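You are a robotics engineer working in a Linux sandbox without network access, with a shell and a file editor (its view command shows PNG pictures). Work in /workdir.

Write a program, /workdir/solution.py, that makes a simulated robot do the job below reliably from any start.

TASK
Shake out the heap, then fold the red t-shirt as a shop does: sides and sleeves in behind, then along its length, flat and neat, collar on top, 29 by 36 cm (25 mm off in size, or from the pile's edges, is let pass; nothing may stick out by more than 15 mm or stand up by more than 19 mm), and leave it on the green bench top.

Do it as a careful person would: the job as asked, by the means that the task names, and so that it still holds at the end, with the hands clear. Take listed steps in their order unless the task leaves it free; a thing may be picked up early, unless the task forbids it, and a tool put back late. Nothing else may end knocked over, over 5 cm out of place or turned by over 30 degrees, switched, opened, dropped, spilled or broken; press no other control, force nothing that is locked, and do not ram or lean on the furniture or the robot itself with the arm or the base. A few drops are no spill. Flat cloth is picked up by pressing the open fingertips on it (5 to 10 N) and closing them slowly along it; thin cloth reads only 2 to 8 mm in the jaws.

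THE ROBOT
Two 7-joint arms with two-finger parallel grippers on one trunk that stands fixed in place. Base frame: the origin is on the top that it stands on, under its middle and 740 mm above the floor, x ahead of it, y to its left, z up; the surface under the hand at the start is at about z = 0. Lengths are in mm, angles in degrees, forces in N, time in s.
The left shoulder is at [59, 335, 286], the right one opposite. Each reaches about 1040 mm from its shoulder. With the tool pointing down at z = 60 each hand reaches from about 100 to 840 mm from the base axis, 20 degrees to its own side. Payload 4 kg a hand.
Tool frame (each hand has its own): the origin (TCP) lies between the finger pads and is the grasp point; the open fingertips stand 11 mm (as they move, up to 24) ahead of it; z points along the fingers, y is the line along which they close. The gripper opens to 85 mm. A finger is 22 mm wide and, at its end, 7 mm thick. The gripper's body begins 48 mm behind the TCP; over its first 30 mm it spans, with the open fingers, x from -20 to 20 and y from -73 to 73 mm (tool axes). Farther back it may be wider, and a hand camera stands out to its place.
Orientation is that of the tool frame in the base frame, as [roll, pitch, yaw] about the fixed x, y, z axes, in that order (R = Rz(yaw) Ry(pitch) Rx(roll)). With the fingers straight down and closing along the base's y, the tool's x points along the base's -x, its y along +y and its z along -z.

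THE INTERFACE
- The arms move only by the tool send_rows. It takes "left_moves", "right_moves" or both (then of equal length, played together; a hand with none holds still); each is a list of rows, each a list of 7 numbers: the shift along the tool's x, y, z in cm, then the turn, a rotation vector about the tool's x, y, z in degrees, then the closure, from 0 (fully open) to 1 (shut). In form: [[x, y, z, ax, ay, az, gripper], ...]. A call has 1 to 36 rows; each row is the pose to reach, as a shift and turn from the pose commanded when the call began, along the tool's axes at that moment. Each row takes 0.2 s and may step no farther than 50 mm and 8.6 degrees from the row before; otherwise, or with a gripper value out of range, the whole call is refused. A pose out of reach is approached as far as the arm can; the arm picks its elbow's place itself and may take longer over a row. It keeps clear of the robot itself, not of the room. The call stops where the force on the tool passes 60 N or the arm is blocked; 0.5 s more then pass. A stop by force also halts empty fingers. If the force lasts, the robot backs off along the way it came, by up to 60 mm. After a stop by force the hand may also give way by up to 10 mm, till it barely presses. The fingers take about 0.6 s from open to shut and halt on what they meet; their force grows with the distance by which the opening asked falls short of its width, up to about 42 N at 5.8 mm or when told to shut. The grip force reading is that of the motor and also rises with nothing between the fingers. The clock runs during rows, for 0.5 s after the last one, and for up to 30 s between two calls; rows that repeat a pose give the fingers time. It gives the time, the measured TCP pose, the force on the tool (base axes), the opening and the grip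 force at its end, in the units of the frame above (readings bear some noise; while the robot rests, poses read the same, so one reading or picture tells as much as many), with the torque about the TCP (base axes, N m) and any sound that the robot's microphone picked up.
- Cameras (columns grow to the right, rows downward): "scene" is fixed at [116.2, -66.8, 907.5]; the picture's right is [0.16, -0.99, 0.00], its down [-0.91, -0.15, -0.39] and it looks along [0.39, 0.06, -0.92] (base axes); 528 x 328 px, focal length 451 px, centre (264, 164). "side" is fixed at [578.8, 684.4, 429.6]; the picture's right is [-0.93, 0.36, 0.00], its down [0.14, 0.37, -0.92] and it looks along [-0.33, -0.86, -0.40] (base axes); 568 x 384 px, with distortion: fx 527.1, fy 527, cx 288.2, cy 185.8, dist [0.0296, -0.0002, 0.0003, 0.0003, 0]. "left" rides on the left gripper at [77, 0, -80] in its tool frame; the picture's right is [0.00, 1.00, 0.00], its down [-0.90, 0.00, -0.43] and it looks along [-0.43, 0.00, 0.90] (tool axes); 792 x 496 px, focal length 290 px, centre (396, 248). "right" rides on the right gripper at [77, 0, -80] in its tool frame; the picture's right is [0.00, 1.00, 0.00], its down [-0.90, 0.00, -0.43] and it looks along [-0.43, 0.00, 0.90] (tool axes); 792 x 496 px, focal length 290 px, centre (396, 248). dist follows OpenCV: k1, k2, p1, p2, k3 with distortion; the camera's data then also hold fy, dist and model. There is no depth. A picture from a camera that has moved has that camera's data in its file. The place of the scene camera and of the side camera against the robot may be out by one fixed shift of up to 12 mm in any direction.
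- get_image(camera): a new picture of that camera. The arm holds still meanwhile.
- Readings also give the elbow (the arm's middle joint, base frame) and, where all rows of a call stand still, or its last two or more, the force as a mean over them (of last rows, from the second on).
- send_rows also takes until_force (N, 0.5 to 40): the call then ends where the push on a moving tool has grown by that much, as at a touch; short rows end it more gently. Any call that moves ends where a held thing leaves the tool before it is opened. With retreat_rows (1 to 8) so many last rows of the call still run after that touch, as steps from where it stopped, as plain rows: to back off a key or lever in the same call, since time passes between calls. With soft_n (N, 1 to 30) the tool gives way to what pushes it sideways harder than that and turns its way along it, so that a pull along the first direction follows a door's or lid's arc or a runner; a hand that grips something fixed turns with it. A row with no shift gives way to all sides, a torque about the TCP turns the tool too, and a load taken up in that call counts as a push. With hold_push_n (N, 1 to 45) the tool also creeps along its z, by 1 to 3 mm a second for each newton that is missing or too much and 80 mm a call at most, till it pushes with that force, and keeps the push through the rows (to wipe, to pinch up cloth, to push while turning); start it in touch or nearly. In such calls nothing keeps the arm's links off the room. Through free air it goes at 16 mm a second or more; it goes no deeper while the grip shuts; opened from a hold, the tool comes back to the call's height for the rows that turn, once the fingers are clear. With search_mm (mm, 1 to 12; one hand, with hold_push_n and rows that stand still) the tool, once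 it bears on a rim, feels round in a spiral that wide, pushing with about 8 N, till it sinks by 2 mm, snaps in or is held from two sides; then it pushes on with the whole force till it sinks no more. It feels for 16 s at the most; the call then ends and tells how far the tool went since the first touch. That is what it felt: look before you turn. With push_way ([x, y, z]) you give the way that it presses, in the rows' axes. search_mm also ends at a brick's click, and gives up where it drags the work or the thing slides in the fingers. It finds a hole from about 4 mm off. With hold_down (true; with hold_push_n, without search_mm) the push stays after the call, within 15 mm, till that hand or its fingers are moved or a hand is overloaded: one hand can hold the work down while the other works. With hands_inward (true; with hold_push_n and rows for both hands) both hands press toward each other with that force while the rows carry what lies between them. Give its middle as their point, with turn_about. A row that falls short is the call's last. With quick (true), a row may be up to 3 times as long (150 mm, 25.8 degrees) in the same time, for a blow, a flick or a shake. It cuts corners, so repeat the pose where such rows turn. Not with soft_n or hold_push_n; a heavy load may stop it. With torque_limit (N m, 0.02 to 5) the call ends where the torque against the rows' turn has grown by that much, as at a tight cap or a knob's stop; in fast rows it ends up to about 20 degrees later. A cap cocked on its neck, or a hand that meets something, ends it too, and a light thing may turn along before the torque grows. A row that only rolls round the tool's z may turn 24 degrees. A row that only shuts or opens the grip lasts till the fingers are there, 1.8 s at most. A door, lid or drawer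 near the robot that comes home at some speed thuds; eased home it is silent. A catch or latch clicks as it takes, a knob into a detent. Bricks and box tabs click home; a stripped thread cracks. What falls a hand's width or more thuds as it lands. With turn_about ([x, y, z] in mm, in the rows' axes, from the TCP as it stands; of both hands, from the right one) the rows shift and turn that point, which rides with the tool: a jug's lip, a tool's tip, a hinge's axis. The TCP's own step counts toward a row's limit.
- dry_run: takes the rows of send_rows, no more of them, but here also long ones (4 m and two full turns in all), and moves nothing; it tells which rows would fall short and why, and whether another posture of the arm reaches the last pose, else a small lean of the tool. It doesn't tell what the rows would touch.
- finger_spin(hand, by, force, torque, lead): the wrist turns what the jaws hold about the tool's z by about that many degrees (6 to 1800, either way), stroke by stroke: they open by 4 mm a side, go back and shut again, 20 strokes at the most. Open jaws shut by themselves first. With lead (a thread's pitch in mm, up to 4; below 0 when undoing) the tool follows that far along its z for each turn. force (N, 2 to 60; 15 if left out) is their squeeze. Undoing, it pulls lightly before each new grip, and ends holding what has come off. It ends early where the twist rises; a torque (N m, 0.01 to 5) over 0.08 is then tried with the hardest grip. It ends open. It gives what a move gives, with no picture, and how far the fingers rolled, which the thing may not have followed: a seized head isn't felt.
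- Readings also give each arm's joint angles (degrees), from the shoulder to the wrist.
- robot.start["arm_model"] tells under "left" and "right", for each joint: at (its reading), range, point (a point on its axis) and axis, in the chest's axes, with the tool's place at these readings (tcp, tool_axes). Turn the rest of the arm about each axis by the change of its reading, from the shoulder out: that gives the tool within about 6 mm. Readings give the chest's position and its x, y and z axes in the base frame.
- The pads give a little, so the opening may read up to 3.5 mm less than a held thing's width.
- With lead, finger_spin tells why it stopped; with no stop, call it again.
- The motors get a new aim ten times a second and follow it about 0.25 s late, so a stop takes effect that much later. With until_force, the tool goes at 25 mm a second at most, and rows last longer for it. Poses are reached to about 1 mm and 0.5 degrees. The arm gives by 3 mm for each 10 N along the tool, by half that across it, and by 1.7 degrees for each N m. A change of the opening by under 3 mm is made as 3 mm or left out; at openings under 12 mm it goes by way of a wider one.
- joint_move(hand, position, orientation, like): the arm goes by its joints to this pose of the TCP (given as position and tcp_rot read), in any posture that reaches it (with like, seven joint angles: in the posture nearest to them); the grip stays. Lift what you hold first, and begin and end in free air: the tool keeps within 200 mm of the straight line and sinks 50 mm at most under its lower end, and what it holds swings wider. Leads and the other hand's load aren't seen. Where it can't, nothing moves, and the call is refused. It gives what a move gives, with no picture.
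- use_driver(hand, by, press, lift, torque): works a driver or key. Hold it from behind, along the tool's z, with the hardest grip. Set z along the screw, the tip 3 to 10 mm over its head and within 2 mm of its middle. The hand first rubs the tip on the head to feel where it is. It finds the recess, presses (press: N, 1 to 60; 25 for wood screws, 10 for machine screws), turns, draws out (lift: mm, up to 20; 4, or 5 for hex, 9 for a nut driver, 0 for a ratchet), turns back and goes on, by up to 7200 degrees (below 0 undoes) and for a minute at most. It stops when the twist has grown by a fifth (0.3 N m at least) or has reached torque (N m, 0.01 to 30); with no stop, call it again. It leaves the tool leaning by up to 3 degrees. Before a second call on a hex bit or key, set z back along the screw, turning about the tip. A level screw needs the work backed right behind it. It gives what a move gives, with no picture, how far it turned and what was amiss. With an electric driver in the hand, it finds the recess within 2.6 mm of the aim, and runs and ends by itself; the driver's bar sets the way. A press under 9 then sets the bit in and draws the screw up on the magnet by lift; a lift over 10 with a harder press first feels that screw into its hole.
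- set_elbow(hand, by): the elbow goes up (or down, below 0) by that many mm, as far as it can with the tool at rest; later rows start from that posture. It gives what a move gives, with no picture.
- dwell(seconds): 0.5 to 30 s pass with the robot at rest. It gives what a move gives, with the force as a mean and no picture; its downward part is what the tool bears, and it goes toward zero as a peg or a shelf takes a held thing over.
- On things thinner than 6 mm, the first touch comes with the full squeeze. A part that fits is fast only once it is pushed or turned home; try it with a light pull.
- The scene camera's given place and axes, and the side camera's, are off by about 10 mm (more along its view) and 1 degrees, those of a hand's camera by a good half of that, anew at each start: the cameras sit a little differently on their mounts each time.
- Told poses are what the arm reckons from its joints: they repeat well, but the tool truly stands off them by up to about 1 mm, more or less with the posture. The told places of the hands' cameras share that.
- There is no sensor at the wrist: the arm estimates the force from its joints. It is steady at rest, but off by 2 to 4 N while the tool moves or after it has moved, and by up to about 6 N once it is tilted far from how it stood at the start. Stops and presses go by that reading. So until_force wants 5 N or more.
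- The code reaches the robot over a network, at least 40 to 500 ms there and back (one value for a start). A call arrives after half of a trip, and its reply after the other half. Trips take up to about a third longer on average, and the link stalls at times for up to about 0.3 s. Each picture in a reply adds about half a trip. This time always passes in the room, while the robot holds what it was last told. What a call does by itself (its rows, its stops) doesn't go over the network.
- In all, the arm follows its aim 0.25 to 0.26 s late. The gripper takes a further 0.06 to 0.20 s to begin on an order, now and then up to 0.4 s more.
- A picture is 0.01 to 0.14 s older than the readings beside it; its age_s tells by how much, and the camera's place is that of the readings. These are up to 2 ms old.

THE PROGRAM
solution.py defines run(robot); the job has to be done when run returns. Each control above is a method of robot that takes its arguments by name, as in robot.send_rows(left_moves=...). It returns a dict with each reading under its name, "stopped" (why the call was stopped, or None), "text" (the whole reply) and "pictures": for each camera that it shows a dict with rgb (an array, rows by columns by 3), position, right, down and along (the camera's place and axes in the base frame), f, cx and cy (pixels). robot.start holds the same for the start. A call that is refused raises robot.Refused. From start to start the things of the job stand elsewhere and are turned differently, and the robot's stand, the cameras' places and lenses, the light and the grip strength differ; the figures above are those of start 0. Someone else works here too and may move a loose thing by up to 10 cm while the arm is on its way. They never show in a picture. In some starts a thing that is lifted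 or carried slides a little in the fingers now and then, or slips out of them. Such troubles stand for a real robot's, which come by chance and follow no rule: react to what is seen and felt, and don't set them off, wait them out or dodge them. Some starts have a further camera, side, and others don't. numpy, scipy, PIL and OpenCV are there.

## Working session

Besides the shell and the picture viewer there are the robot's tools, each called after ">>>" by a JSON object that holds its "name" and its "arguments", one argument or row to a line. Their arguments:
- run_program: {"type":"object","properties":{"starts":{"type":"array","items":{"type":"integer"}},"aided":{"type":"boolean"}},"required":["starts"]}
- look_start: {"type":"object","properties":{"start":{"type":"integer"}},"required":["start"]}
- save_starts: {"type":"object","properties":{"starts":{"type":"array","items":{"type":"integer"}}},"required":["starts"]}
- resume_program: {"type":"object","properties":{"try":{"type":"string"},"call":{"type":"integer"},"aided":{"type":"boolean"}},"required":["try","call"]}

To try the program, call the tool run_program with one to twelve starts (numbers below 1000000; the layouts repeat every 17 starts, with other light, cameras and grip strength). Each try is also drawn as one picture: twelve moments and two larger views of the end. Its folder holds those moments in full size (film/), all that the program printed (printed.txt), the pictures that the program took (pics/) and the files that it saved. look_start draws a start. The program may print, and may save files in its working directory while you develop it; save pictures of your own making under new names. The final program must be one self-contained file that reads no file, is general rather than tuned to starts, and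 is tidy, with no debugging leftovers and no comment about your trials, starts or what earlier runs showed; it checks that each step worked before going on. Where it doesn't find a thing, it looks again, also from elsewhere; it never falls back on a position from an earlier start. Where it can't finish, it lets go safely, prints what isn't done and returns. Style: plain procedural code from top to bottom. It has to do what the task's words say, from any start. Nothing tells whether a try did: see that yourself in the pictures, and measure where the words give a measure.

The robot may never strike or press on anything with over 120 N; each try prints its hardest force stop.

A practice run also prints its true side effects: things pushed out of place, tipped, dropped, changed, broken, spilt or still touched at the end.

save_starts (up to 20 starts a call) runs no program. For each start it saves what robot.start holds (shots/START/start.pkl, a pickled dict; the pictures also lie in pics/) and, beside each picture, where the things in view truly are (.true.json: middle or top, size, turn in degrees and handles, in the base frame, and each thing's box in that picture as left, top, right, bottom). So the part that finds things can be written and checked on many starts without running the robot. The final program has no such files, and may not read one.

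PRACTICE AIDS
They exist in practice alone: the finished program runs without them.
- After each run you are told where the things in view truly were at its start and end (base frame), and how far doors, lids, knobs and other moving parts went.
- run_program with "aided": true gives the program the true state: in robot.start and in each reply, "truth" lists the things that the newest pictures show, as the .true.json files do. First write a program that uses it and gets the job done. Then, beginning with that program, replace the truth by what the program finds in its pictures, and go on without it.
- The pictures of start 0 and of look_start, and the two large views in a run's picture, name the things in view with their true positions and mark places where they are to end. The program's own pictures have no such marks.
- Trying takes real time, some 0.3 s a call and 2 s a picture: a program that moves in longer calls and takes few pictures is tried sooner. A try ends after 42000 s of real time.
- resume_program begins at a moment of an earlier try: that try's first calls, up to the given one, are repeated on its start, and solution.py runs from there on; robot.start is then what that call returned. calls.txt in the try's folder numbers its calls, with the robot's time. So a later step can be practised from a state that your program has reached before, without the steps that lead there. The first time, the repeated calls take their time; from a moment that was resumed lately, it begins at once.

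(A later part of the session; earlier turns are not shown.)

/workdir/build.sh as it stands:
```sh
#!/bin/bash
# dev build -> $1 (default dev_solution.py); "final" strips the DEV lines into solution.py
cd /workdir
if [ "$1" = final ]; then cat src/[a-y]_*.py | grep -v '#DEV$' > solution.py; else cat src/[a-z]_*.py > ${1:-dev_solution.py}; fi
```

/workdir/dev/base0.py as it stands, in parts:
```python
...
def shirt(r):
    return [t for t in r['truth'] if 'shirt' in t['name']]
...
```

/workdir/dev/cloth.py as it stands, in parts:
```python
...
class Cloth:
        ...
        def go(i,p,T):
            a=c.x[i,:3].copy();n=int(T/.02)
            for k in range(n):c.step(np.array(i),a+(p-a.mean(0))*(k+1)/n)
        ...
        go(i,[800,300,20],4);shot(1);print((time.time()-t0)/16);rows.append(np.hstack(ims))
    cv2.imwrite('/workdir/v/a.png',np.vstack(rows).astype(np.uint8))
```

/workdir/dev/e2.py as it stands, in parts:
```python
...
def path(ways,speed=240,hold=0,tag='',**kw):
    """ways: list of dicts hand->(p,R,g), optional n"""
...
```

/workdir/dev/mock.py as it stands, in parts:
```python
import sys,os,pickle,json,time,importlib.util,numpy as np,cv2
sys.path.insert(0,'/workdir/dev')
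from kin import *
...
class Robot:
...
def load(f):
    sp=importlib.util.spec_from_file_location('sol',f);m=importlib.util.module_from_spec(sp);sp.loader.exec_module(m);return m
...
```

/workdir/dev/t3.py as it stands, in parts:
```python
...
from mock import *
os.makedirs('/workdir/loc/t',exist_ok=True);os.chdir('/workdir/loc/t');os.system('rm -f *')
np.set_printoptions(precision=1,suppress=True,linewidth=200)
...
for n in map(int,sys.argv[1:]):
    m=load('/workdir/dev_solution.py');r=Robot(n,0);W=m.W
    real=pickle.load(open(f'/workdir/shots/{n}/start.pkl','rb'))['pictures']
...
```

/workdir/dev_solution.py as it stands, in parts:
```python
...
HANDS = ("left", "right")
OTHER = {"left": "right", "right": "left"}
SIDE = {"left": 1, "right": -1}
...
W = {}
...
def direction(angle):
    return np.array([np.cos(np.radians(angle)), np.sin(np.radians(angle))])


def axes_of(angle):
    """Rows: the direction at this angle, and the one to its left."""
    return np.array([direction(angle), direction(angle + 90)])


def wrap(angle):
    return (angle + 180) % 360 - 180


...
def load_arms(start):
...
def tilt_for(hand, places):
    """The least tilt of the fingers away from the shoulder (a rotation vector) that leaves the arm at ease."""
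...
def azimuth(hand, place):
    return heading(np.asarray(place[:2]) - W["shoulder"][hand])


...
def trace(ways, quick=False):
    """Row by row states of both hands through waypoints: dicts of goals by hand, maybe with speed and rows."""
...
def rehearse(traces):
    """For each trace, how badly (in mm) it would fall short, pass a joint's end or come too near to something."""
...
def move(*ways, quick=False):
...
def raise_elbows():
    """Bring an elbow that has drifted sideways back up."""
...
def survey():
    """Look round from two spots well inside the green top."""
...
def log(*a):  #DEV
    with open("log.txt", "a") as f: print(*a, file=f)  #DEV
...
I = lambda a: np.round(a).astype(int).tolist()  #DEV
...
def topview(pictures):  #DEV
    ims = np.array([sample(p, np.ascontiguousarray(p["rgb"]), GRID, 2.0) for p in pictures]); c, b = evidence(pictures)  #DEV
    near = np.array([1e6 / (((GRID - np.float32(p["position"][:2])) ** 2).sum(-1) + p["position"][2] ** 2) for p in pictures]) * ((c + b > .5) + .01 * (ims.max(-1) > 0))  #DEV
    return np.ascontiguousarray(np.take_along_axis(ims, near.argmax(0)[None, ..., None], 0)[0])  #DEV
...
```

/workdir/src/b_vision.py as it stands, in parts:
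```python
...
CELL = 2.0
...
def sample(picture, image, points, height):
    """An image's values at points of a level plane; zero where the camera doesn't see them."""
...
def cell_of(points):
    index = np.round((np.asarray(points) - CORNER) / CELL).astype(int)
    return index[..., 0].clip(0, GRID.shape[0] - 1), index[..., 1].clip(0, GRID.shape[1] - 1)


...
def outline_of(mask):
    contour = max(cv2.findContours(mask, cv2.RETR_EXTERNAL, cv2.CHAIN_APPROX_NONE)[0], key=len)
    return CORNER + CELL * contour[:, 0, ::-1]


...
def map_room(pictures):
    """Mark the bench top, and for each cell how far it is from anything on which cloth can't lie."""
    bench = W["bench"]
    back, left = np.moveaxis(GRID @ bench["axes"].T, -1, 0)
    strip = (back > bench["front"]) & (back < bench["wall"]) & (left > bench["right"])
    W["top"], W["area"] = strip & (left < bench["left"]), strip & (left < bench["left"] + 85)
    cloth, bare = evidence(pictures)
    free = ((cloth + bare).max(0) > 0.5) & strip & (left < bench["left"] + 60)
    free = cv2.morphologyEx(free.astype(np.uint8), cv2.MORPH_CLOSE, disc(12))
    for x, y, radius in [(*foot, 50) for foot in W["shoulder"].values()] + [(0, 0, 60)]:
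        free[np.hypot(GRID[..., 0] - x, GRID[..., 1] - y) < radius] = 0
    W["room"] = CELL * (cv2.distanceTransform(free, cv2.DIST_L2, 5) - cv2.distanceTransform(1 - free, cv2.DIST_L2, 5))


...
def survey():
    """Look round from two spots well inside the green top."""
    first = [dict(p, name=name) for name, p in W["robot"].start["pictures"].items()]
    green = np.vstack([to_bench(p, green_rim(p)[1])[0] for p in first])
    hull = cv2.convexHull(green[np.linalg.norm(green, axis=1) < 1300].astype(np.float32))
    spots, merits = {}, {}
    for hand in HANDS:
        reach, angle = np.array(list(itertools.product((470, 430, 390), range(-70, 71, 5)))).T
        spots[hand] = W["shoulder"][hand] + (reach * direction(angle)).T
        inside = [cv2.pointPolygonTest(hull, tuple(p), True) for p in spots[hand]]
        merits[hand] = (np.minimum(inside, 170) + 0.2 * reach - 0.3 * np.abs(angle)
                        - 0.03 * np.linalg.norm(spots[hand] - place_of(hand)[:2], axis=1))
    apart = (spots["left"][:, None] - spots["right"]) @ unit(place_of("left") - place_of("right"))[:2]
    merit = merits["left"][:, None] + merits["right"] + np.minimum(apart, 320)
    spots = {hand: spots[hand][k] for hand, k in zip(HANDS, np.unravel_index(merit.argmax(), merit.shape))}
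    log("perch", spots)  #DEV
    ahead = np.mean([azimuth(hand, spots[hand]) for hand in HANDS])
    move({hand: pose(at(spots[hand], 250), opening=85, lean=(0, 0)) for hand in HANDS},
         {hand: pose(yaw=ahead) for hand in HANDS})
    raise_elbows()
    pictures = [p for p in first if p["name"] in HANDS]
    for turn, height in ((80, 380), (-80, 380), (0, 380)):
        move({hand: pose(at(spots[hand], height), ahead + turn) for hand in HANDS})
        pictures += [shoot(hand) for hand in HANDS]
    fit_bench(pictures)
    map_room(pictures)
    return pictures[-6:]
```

```bash
cd /workdir && cat > dev/t4.py <<'E'
# kinematic exploration of the last fold for straight frames
import sys,os,itertools;sys.path.insert(0,'/workdir/dev')
from mock import *
os.chdir('/workdir/loc/t');m=load('/workdir/dev_solution.py');W=m.W;from kin import ik
pose,at,H=m.pose,m.at,m.HANDS
r=Robot(0,0);W.update(robot=r,reply=r.start,cast={},fix={});m.load_arms(r.start);m.survey();W['bench'].update(wall=638,left=440,right=-838)
m.move({h:pose([450,-40+m.SIDE[h]*220,430],0) for h in H});m.raise_elbows()
def lean(h,p,yaw,extra):
    t=m.tilt_for(h,p[None])[0];d=m.direction(yaw+90);return d*(t@d+extra)-t
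for c in (1,-1):
  for v0 in (130,170,210,250):
    out=[]
    for u0 in (-200,-130,-60,0,60):
        plans=[];tags=[]
        for near,ks,ps,rel in itertools.product(H,itertools.product((0,180),repeat=2),((0,0),(12,0),(12,12),(0,12)),((0,0),(12,12))):
            ways=[{} for _ in range(5)]
            for h,k,p,q in zip((near,m.OTHER[near]),ks,ps,rel):
                b=v0+(28 if h==near else 262);P=np.array([b,u0+c*295,2.]);Q=np.array([b,u0-c*295,15.]);az=m.azimuth(h,(P+Q)/2);yaw=az+m.wrap(k-az);sg=1 if k==0 else -1
                L=lean(h,P,yaw,sg*p)
                ways[0][h]=pose(P+[0,0,110],yaw,40,L);ways[1][h]=pose(P);ways[2][h]=pose((P+Q)/2+[0,0,270],None,0,(0,0));ways[3][h]=pose(Q,lean=(0,q));ways[4][h]=pose(Q+[0,0,80])
            plans.append(ways);tags.append((near[0],ks,ps,rel))
        risk=m.rehearse([m.trace(p) for p in plans]);k=risk.argmin();out.append(f'{risk[k]:3.0f} {tags[k][0]}{tags[k][1]}{tags[k][2]}{tags[k][3][0]}'.replace(', ',',').ljust(26))
    print(c,v0,*out)
E
time python3 dev/t4.py
```

```text
1 130   1 r(0,0)(0,0)12           46 l(0,180)(12,0)12        37 l(0,180)(12,12)12       28 l(0,180)(0,12)12        25 r(0,180)(12,0)0       
1 170   0 r(0,0)(0,0)0             9 r(0,0)(0,0)12            9 l(0,180)(0,12)12        32 r(0,180)(12,12)0         7 r(0,0)(12,0)0         
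1 210   0 l(0,180)(12,12)12        0 l(0,180)(12,12)12        1 l(180,0)(0,0)12          6 r(180,180)(12,12)0       0 r(0,0)(12,12)0        
1 250   0 l(180,180)(0,0)0         0 l(180,180)(0,0)0         0 l(180,180)(0,0)0         0 r(180,180)(0,0)0        13 r(180,180)(0,0)0      
-1 130 420 l(180,180)(0,0)12      192 l(0,0)(0,0)0            25 l(0,180)(12,0)0         27 r(0,180)(0,12)12        39 r(0,180)(12,12)12     
-1 170 369 r(0,180)(12,12)0       187 l(0,180)(0,0)0           6 l(0,0)(12,0)0           32 l(0,180)(12,12)0         9 r(0,180)(12,12)12     
-1 210 357 l(0,180)(0,0)12        161 l(0,0)(0,0)0             0 l(0,0)(12,12)0           6 l(180,180)(12,12)0       1 r(180,0)(0,0)12       
-1 250 374 l(180,180)(0,0)0       164 l(0,180)(0,0)12         12 l(0,180)(0,0)0           0 l(180,180)(0,0)0         0 l(0,0)(0,0)0          
real	0m14.410s
user	0m14.301s
sys	0m0.498s
```

```bash
cd /workdir && cat > src/c_shirt.py <<'E'


# ---------------------------------------------------------------- the shirt's shape
# Points of the shirt: sideways from its middle line, and down from the top of the collar.

LENGTH, WIDTH = 715.0, 290.0
HALF_OUTLINE = np.array([(0, 17), (40, 12), (78, 0), (83, 20), (208, 62), (302, 124), (366, 186), (289, 290),
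                         (242, 282), (247, LENGTH), (0, LENGTH)], float)
SHOULDER_GRIP, HEM_GRIP = np.array([WIDTH / 2, 64.0]), np.array([WIDTH / 2, LENGTH - 22])
HEM_CORNER, CUFF_CORNER, SLEEVE_TOP = np.array([228, LENGTH - 20]), np.array([338, 188.0]), np.array([275, 130.0])


def spaced(polygon, step):
    """Evenly spaced points round a polygon, and the outward normals there."""
    closed = np.vstack([polygon, polygon[:1]])
    run = np.r_[0, np.cumsum(np.linalg.norm(np.diff(closed, axis=0), axis=1))]
    marks = np.arange(0, run[-1] - step / 2, step)
    points = np.c_[np.interp(marks, run, closed[:, 0]), np.interp(marks, run, closed[:, 1])]
    along = np.roll(points, -1, 0) - np.roll(points, 1, 0)
    outward = np.c_[along[:, 1], -along[:, 0]] * np.sign(cv2.contourArea(points.astype(np.float32), True))
    return points, outward / np.maximum(np.linalg.norm(outward, axis=1, keepdims=True), 1e-9)


OUTLINE, NORMALS = spaced(np.vstack([HALF_OUTLINE, HALF_OUTLINE[-2:0:-1] * [-1, 1]]), 5.0)


def placed(fit, points):
    """Points of the shirt in the base frame; a fit is the angle of its sideways axis and its collar's place."""
    return np.asarray(points) @ axes_of(fit[0]) + fit[1:]


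def depth_in(frame, points):
    return (np.asarray(points) - frame["origin"]) @ frame["axes"][0]


def rough_fit(mask, frame):
    """Where the shirt's outline agrees best with the mask's, away from the edge at which it was let go."""
    step, size = 8, 170
    b, a = np.meshgrid(*[step * (np.arange(size) - size // 2)] * 2, indexing="ij")
    middle = frame["origin"] + 150 * frame["axes"][0]
    gap = CELL * (cv2.distanceTransform(1 - mask, cv2.DIST_L2, 5) - cv2.distanceTransform(mask, cv2.DIST_L2, 5))
    gap = gap[cell_of(middle + np.dstack([b, a]) @ frame["axes"])]
    field = (np.exp(-(gap / 13) ** 2) - 0.8 * np.clip((gap - 14) / 25, 0, 1)) * np.clip((b + 150 - 45) / 40, 0, 1)
    centre, found = np.array([0, LENGTH / 2]), []
    for angle in range(0, 360, 3):
        stamp = np.zeros((121, 121), np.float32)
        np.add.at(stamp, tuple(np.round((OUTLINE - centre) @ axes_of(angle) / step + 60).astype(int).T), 1)
        score = cv2.filter2D(field.astype(np.float32), -1, stamp, borderType=cv2.BORDER_CONSTANT)
        k = np.unravel_index(score.argmax(), score.shape)
        turn = frame["angle"] + angle
        found.append((score[k], np.r_[turn, middle + [b[k], a[k]] @ frame["axes"] - centre @ axes_of(turn)]))
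    return max(found, key=lambda f: f[0])[1]


def matches(fit, edge, gate):
    """For each point of the shirt's outline, the nearest point of the seen edge, and whether that is a match."""
    points, normals = placed(fit, OUTLINE), NORMALS @ axes_of(fit[0])
    _, nearest = cKDTree(np.c_[edge[0], 25 * edge[1]]).query(np.c_[points, 25 * normals])
    good = (np.linalg.norm(edge[0][nearest] - points, axis=1) < gate) & ((edge[1][nearest] * normals).sum(1) > 0.7)
    return edge[0][nearest], good


def fine_fit(fit, edge, focus=None):
    """Pull a fit onto the seen edge, all over or mainly round one point of the shirt."""
    weight = np.ones(len(OUTLINE))
    if focus is not None:
        weight = np.exp(-(np.linalg.norm(OUTLINE - focus, axis=1) / 130) ** 2) + 0.004
    for gate in (36, 30, 24, 20, 16, 16):
        seen, good = matches(fit, edge, gate)
        points, normals = placed(fit, OUTLINE), NORMALS @ axes_of(fit[0])
        error, arm = ((seen - points) * normals).sum(1), points - fit[1:]
        slopes = np.c_[np.radians(arm[:, 0] * normals[:, 1] - arm[:, 1] * normals[:, 0]), normals]
        trust = (weight * good / (1 + (error / (gate / 3)) ** 2))[:, None] * slopes
        fit = fit + np.linalg.solve(trust.T @ slopes + np.diag([1, 0.02, 0.02]), trust.T @ error)
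    return fit


def read_shirt(mask, frame):
    """Make out the part of the shirt that lies flat beyond the edge at which it was let go."""
    points, normals = spaced(outline_of(mask), 6.0)
    normals = normals + np.roll(normals, 1, 0) + np.roll(normals, -1, 0)
    normals /= np.maximum(np.linalg.norm(normals, axis=1, keepdims=True), 1e-9)
    depth = depth_in(frame, points)
    loose = (depth > 130) | (depth > 30) & (normals @ frame["axes"][0] > -0.6)
    if loose.sum() < 50:
        return None
    edge = points[loose], normals[loose]
    fit = fine_fit(rough_fit(mask, frame), edge)
    good, due = matches(fit, edge, 18)[1], depth_in(frame, placed(fit, OUTLINE)) > 60
    log("fit", I(fit), "matched", 5 * (good & due).sum(), "of", 5 * due.sum(), "edge", 6 * loose.sum())  #DEV
    if 5 * (good & due).sum() < 560 or (good & due).sum() < 0.55 * due.sum():
        return None
    return dict(fit=fit, edge=edge, near=points[~loose], due=due, share=good[due].mean())


def locate(shirt, point):
    """A point of the shirt in the base frame by the outline round it, and how well that outline is matched."""
    fit = fine_fit(shirt["fit"], shirt["edge"], point)
    round_it = (np.linalg.norm(OUTLINE - point, axis=1) < 125) & shirt["due"]
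    return placed(fit, point), (matches(fit, shirt["edge"], 10)[1] & round_it).sum() / max(round_it.sum(), 25)


def neckline_contrast(picture, fit):
    """How dark the two seams of the low front neckline show, against the grain of the cloth round them."""
    grid = np.stack(np.meshgrid(np.arange(-110, 111), np.arange(0, 141)), -1)
    red = np.log(np.asarray(picture["rgb"], np.float32)[..., 0] + 8)
    patch = sample(picture, red, placed(fit, grid).astype(np.float32), 3.0)
    lines = cv2.GaussianBlur(patch, (0, 0), 5) - cv2.GaussianBlur(patch, (0, 0), 1.3)
    lines = np.clip(lines / (np.abs(lines[50:120, 50:170]).mean() + 0.002), -3, 4)
    turn = np.radians(np.arange(35, 146, 2))
    best = 0
    for dx, dy, sag in itertools.product(range(-12, 13, 2), range(-12, 13), (-4, 0, 4)):
        rows = np.round(20 + dy + (68 + sag) * np.sin(turn) - sag).astype(int)
        best = max(best, lines[rows, np.round(110 + dx + 83 * np.cos(turn)).astype(int)].mean())
    return best


def corners_of(mask):
    """Spots just inside the mask's outline, the way inward from each, and how sharply it stands out there."""
    points = spaced(outline_of(mask), 6.0)[0]
    blurred = [cv2.GaussianBlur(mask.astype(np.float32), (0, 0), s / CELL) for s in (16, 36)]
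    sharpness = 1 - (blurred[0] + blurred[1])[cell_of(points)]
    inward = np.stack([slope[cell_of(points)] for slope in np.gradient(blurred[0])], 1)
    inward /= np.maximum(np.linalg.norm(inward, axis=1, keepdims=True), 1e-9)
    return points + 22 * inward, np.degrees(np.arctan2(inward[:, 1], inward[:, 0])), sharpness


# ---------------------------------------------------------------- where to lay it

def plan_frame(collar):
    """The best line along which to lay a folded side down, with the collar to the left (1) or right (-1)."""
    bench, best = W["bench"], None
    shape = np.c_[np.maximum(OUTLINE[::8, 0] + WIDTH / 2, 0),
                  collar * ((SHOULDER_GRIP[1] + HEM_GRIP[1]) / 2 - OUTLINE[::8, 1])]
    body = shape[:, 0] < WIDTH + 110
    origins = np.array(list(itertools.product(range(90, 420, 10), range(-400, 480, 15))), float)
    origins = origins[W["room"][cell_of(origins)] > 15]
    shoulders = np.array([W["shoulder"][hand] for hand in HANDS])
    depths = np.arange(300, 571, 10)
    for angle in bench["angle"] + np.arange(-60, 61, 5):
        if abs(angle) > 50:
            continue
        axes = axes_of(angle)

        def spread(points):
            return origins[:, None] + np.asarray(points, float) @ axes

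        def room(points):
            return W["room"][cell_of(spread(points))]

        def reach(b, a):
            return np.linalg.norm(spread([(b, a), (b, -a)]) - shoulders, axis=-1)

        lack = np.maximum(12 - room(shape), 0)
        cost = 3 * lack[:, body].max(1) + 0.4 * lack[:, ~body].max(1)
        free = np.all([room(np.c_[depths, np.full(len(depths), collar * a)]) > 10 for a in (-320, 0, 200)], axis=0)
        for a in (-315, 315):
            free &= spread(np.c_[depths, np.full(len(depths), a)]) @ bench["axes"][0] < bench["wall"] - 48
        depth = depths[0] + 10 * np.maximum(np.cumprod(free, axis=1).sum(1) - 1, 0)
        cost += 0.15 * (depths[-1] - depth) + 0.6 * np.maximum(450 - depth, 0)
        cost += np.maximum(reach(400, 310) - 720, 0).max(1) + np.maximum(reach(150, -300) - 850, 0).max(1)
        ends = spread([(28, 300), (28, -300)])
        cost += np.maximum(205 - np.linalg.norm(ends[:, :, None] - shoulders, axis=-1), 0).max((1, 2))
        cost += np.maximum(190 - np.linalg.norm(ends, axis=-1), 0).max(1)
        cost += np.maximum(45 - room([(0, a) for a in range(-330, 331, 30)]), 0).max(1)
        cost += 0.1 * abs(angle) + 0.02 * np.abs(origins[:, 1])
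        k = cost.argmin()
        if best is None or cost[k] < best["cost"]:
            best = dict(cost=cost[k], origin=origins[k], angle=angle, axes=axes, depth=depth[k], shape=shape)
    log("frame", collar, {k: I(best[k]) for k in ("cost", "origin", "angle", "depth")})  #DEV
    return best


def spot_in(frame, ahead, across, height):
    return at(frame["origin"] + np.array([ahead, across]) @ frame["axes"], height)
E
./build.sh; sed -i 's/(470, 430, 390), range/(470, 430, 390, 350), range/' src/b_vision.py; ./build.sh
cat > dev/t5.py <<'E'
import sys,os;sys.path.insert(0,'/workdir/dev')
from mock import *
os.chdir('/workdir/loc/t');os.system('rm -f *');ims=[]
for n in map(int,sys.argv[1:]):
    m=load('/workdir/dev_solution.py');r=Robot(n,0);W=m.W
    W.update(robot=r,reply=r.start,cast={},fix={});m.load_arms(r.start)
    try:P=m.survey()
    except Exception as e:print(n,repr(e),r.ev);continue
    im=m.topview(P);im[W['room']<0]//=3;t=time.time()
    for c,col in((1,(255,255,0)),(-1,(0,255,255))):
        f=m.plan_frame(c);print(n,c,{k:m.I(f[k]) for k in("cost","origin","angle","depth")},round(time.time()-t,1),r.ev)
        cv2.polylines(im,[np.int32((f['origin']+f['shape']@f['axes']-m.CORNER)[:,::-1]/2)],True,col,2)
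    im=cv2.resize(im[::-1,::-1,::-1][50:600,100:950],None,fx=.5,fy=.5);cv2.putText(im,str(n),(5,20),0,.7,(255,255,255));ims.append(im)
ims+=[ims[0]*0]*(-len(ims)%3);cv2.imwrite('/workdir/v/a.png',np.vstack([np.hstack(ims[i:i+3]) for i in range(0,len(ims),3)]))
E
python3 dev/t5.py 0 5 9 12 6 16 13 3 1 4 7 14
```

```text
0 1 {'cost': 20, 'origin': [150, -190], 'angle': 5, 'depth': 510} 0.2 []
0 -1 {'cost': 20, 'origin': [150, -190], 'angle': 5, 'depth': 510} 0.4 []
5 1 {'cost': 14, 'origin': [180, -175], 'angle': 0, 'depth': 500} 0.2 []
5 -1 {'cost': 14, 'origin': [180, -175], 'angle': 0, 'depth': 500} 0.4 []
9 1 {'cost': 14, 'origin': [180, -175], 'angle': 0, 'depth': 500} 0.2 []
9 -1 {'cost': 14, 'origin': [180, -175], 'angle': 0, 'depth': 500} 0.4 []
12 1 {'cost': 13, 'origin': [150, 185], 'angle': -5, 'depth': 510} 0.2 []
12 -1 {'cost': 13, 'origin': [150, 185], 'angle': -5, 'depth': 510} 0.4 []
6 1 {'cost': 22, 'origin': [160, -175], 'angle': 5, 'depth': 450} 0.2 []
6 -1 {'cost': 23, 'origin': [150, -190], 'angle': 5, 'depth': 460} 0.4 []
16 1 {'cost': 22, 'origin': [160, -175], 'angle': 5, 'depth': 450} 0.2 []
16 -1 {'cost': 23, 'origin': [150, -190], 'angle': 5, 'depth': 460} 0.4 []
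13 1 {'cost': 56, 'origin': [140, -175], 'angle': 5, 'depth': 420} 0.2 []
13 -1 {'cost': 64, 'origin': [150, -190], 'angle': 0, 'depth': 430} 0.4 []
3 Trouble('the way is not free') []
1 1 {'cost': 130, 'origin': [90, 230], 'angle': -45, 'depth': 480} 0.1 []
1 -1 {'cost': 120, 'origin': [90, 245], 'angle': -45, 'depth': 490} 0.3 []
4 1 {'cost': 107, 'origin': [90, 230], 'angle': -45, 'depth': 530} 0.1 []
4 -1 {'cost': 107, 'origin': [90, 230], 'angle': -45, 'depth': 530} 0.3 []
7 1 {'cost': 84, 'origin': [150, 155], 'angle': -10, 'depth': 380} 0.1 []
7 -1 {'cost': 78, 'origin': [90, 230], 'angle': -50, 'depth': 560} 0.3 []
14 1 {'cost': 100, 'origin': [90, 245], 'angle': -50, 'depth': 470} 0.1 []
14 -1 {'cost': 93, 'origin': [90, 230], 'angle': -50, 'depth': 460} 0.3 []
```

View /workdir/v/a.png

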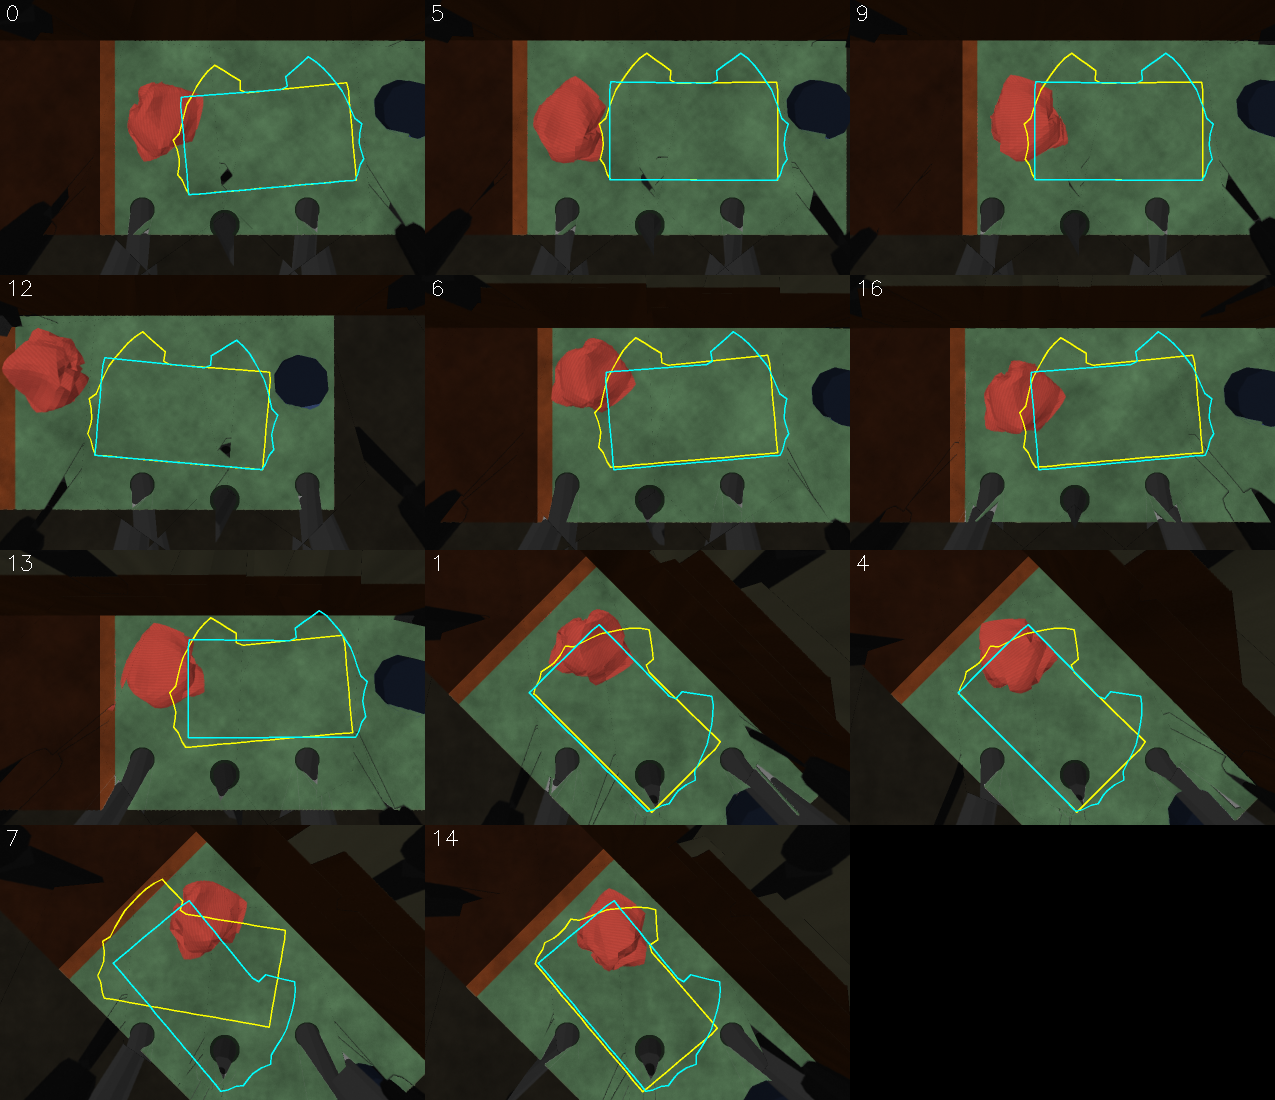

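```bash
cd /workdir && python3 - <<'E'
s=open('src/c_shirt.py').read()
s=s.replace("""        cost = 3 * lack[:, body].max(1) + 0.4 * lack[:, ~body].max(1)
""","""        cost = 3 * lack[:, body].max(1) + 0.4 * lack[:, ~body].max(1) + 0.1 * np.maximum(70 - room(sides), 0).max(1)
        cost += 20 * np.maximum(-room(list(itertools.product(range(60, 340, 60), range(-300, 301, 60)))), 0).max(1)
""").replace("""    origins = np.array(list(itertools.product(range(90, 420, 10)""","""    sides = [(b, a) for b in (100, 200, 300) for a in (-360, 360)]
    origins = np.array(list(itertools.product(range(90, 420, 10)""").replace("cost += 0.1 * abs(angle)","cost += 0.6 * abs(angle) ** 0.7")
open('src/c_shirt.py','w').write(s)
s=open('src/b_vision.py').read()
s=s.replace("""    for x, y, radius in""","""    _, labels, stats, _ = cv2.connectedComponentsWithStats(1 - free)
    free[(stats[:, cv2.CC_STAT_AREA] * CELL ** 2 < 5000)[labels]] = 1
    for x, y, radius in""")
open('src/b_vision.py','w').write(s)
E
./build.sh; python3 dev/t5.py 0 5 9 12 6 16 13 3 1 4 7 14; grep -B2 -A3 "risk" loc/t/log.txt | cut -c1-150 | head -30
```

```text
0 1 {'cost': 14, 'origin': [180, -175], 'angle': 0, 'depth': 500} 0.3 []
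0 -1 {'cost': 14, 'origin': [180, -175], 'angle': 0, 'depth': 500} 0.6 []
5 1 {'cost': 18, 'origin': [170, -160], 'angle': 5, 'depth': 490} 0.3 []
5 -1 {'cost': 18, 'origin': [170, -160], 'angle': 5, 'depth': 490} 0.6 []
9 1 {'cost': 14, 'origin': [180, -175], 'angle': 0, 'depth': 500} 0.3 []
9 -1 {'cost': 14, 'origin': [180, -175], 'angle': 0, 'depth': 500} 0.6 []
12 1 {'cost': 20, 'origin': [150, 185], 'angle': -5, 'depth': 510} 0.3 []
12 -1 {'cost': 20, 'origin': [150, 185], 'angle': -5, 'depth': 510} 0.5 []
6 1 {'cost': 23, 'origin': [160, -175], 'angle': 5, 'depth': 450} 0.3 []
6 -1 {'cost': 24, 'origin': [150, -190], 'angle': 5, 'depth': 460} 0.6 []
16 1 {'cost': 23, 'origin': [160, -175], 'angle': 5, 'depth': 450} 0.3 []
16 -1 {'cost': 24, 'origin': [150, -190], 'angle': 5, 'depth': 460} 0.6 []
13 1 {'cost': 58, 'origin': [140, -175], 'angle': 5, 'depth': 420} 0.3 []
13 -1 {'cost': 66, 'origin': [150, -190], 'angle': 0, 'depth': 430} 0.6 []
3 Trouble('the way is not free') []
1 1 {'cost': 186, 'origin': [230, 350], 'angle': -45, 'depth': 470} 0.2 []
1 -1 {'cost': 184, 'origin': [150, 230], 'angle': 0, 'depth': 310} 0.3 []
4 1 {'cost': 122, 'origin': [140, 200], 'angle': -5, 'depth': 360} 0.2 []
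4 -1 {'cost': 112, 'origin': [140, 185], 'angle': -5, 'depth': 350} 0.3 []
7 1 {'cost': 91, 'origin': [150, 155], 'angle': -10, 'depth': 380} 0.2 []
7 -1 {'cost': 111, 'origin': [130, 140], 'angle': -10, 'depth': 380} 0.3 []
14 1 {'cost': 251, 'origin': [110, 215], 'angle': -10, 'depth': 340} 0.2 []
14 -1 {'cost': 277, 'origin': [100, 185], 'angle': -10, 'depth': 320} 0.3 []
frame -1 {'cost': 14, 'origin': [180, -175], 'angle': 0, 'depth': 500}
perch {'left': array([530., 330.]), 'right': array([ 522.85964392, -248.3853565 ])}
risk 1
#survey:469 rows 31 clock 6.9 dt 6.9 real -0 miss 0  
    l [530, 330, 250, 5, 85, 0, 0] F [0.8, 0.9, 0.1] w 85.0 q [-9, 25, -14, 84, 6, 72, -10]
    r [523, -248, 250, 5, 85, 0, 0] F [0.6, -0.9, 1.1] w 85.0 q [38, 28, 44, 86, -20, 74, 13]
--
frame -1 {'cost': 66, 'origin': [150, -190], 'angle': 0, 'depth': 430}
perch {'left': array([362.11017655, -30.04088827]), 'right': array([ 388.89241728, -449.70705016])}
risk 119
perch {'left': array([528.2115081 , 289.03680091]), 'right': array([420.04088827, -27.88982345])}
#survey:469 rows 29 clock 6.5 dt 6.5 real -0 miss 0  
    l [528, 289, 250, 18, 85, 0, 0] F [2.5, -0.5, 0.7] w 85.0 q [-4, 25, -13, 84, 6, 72, -27]
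```

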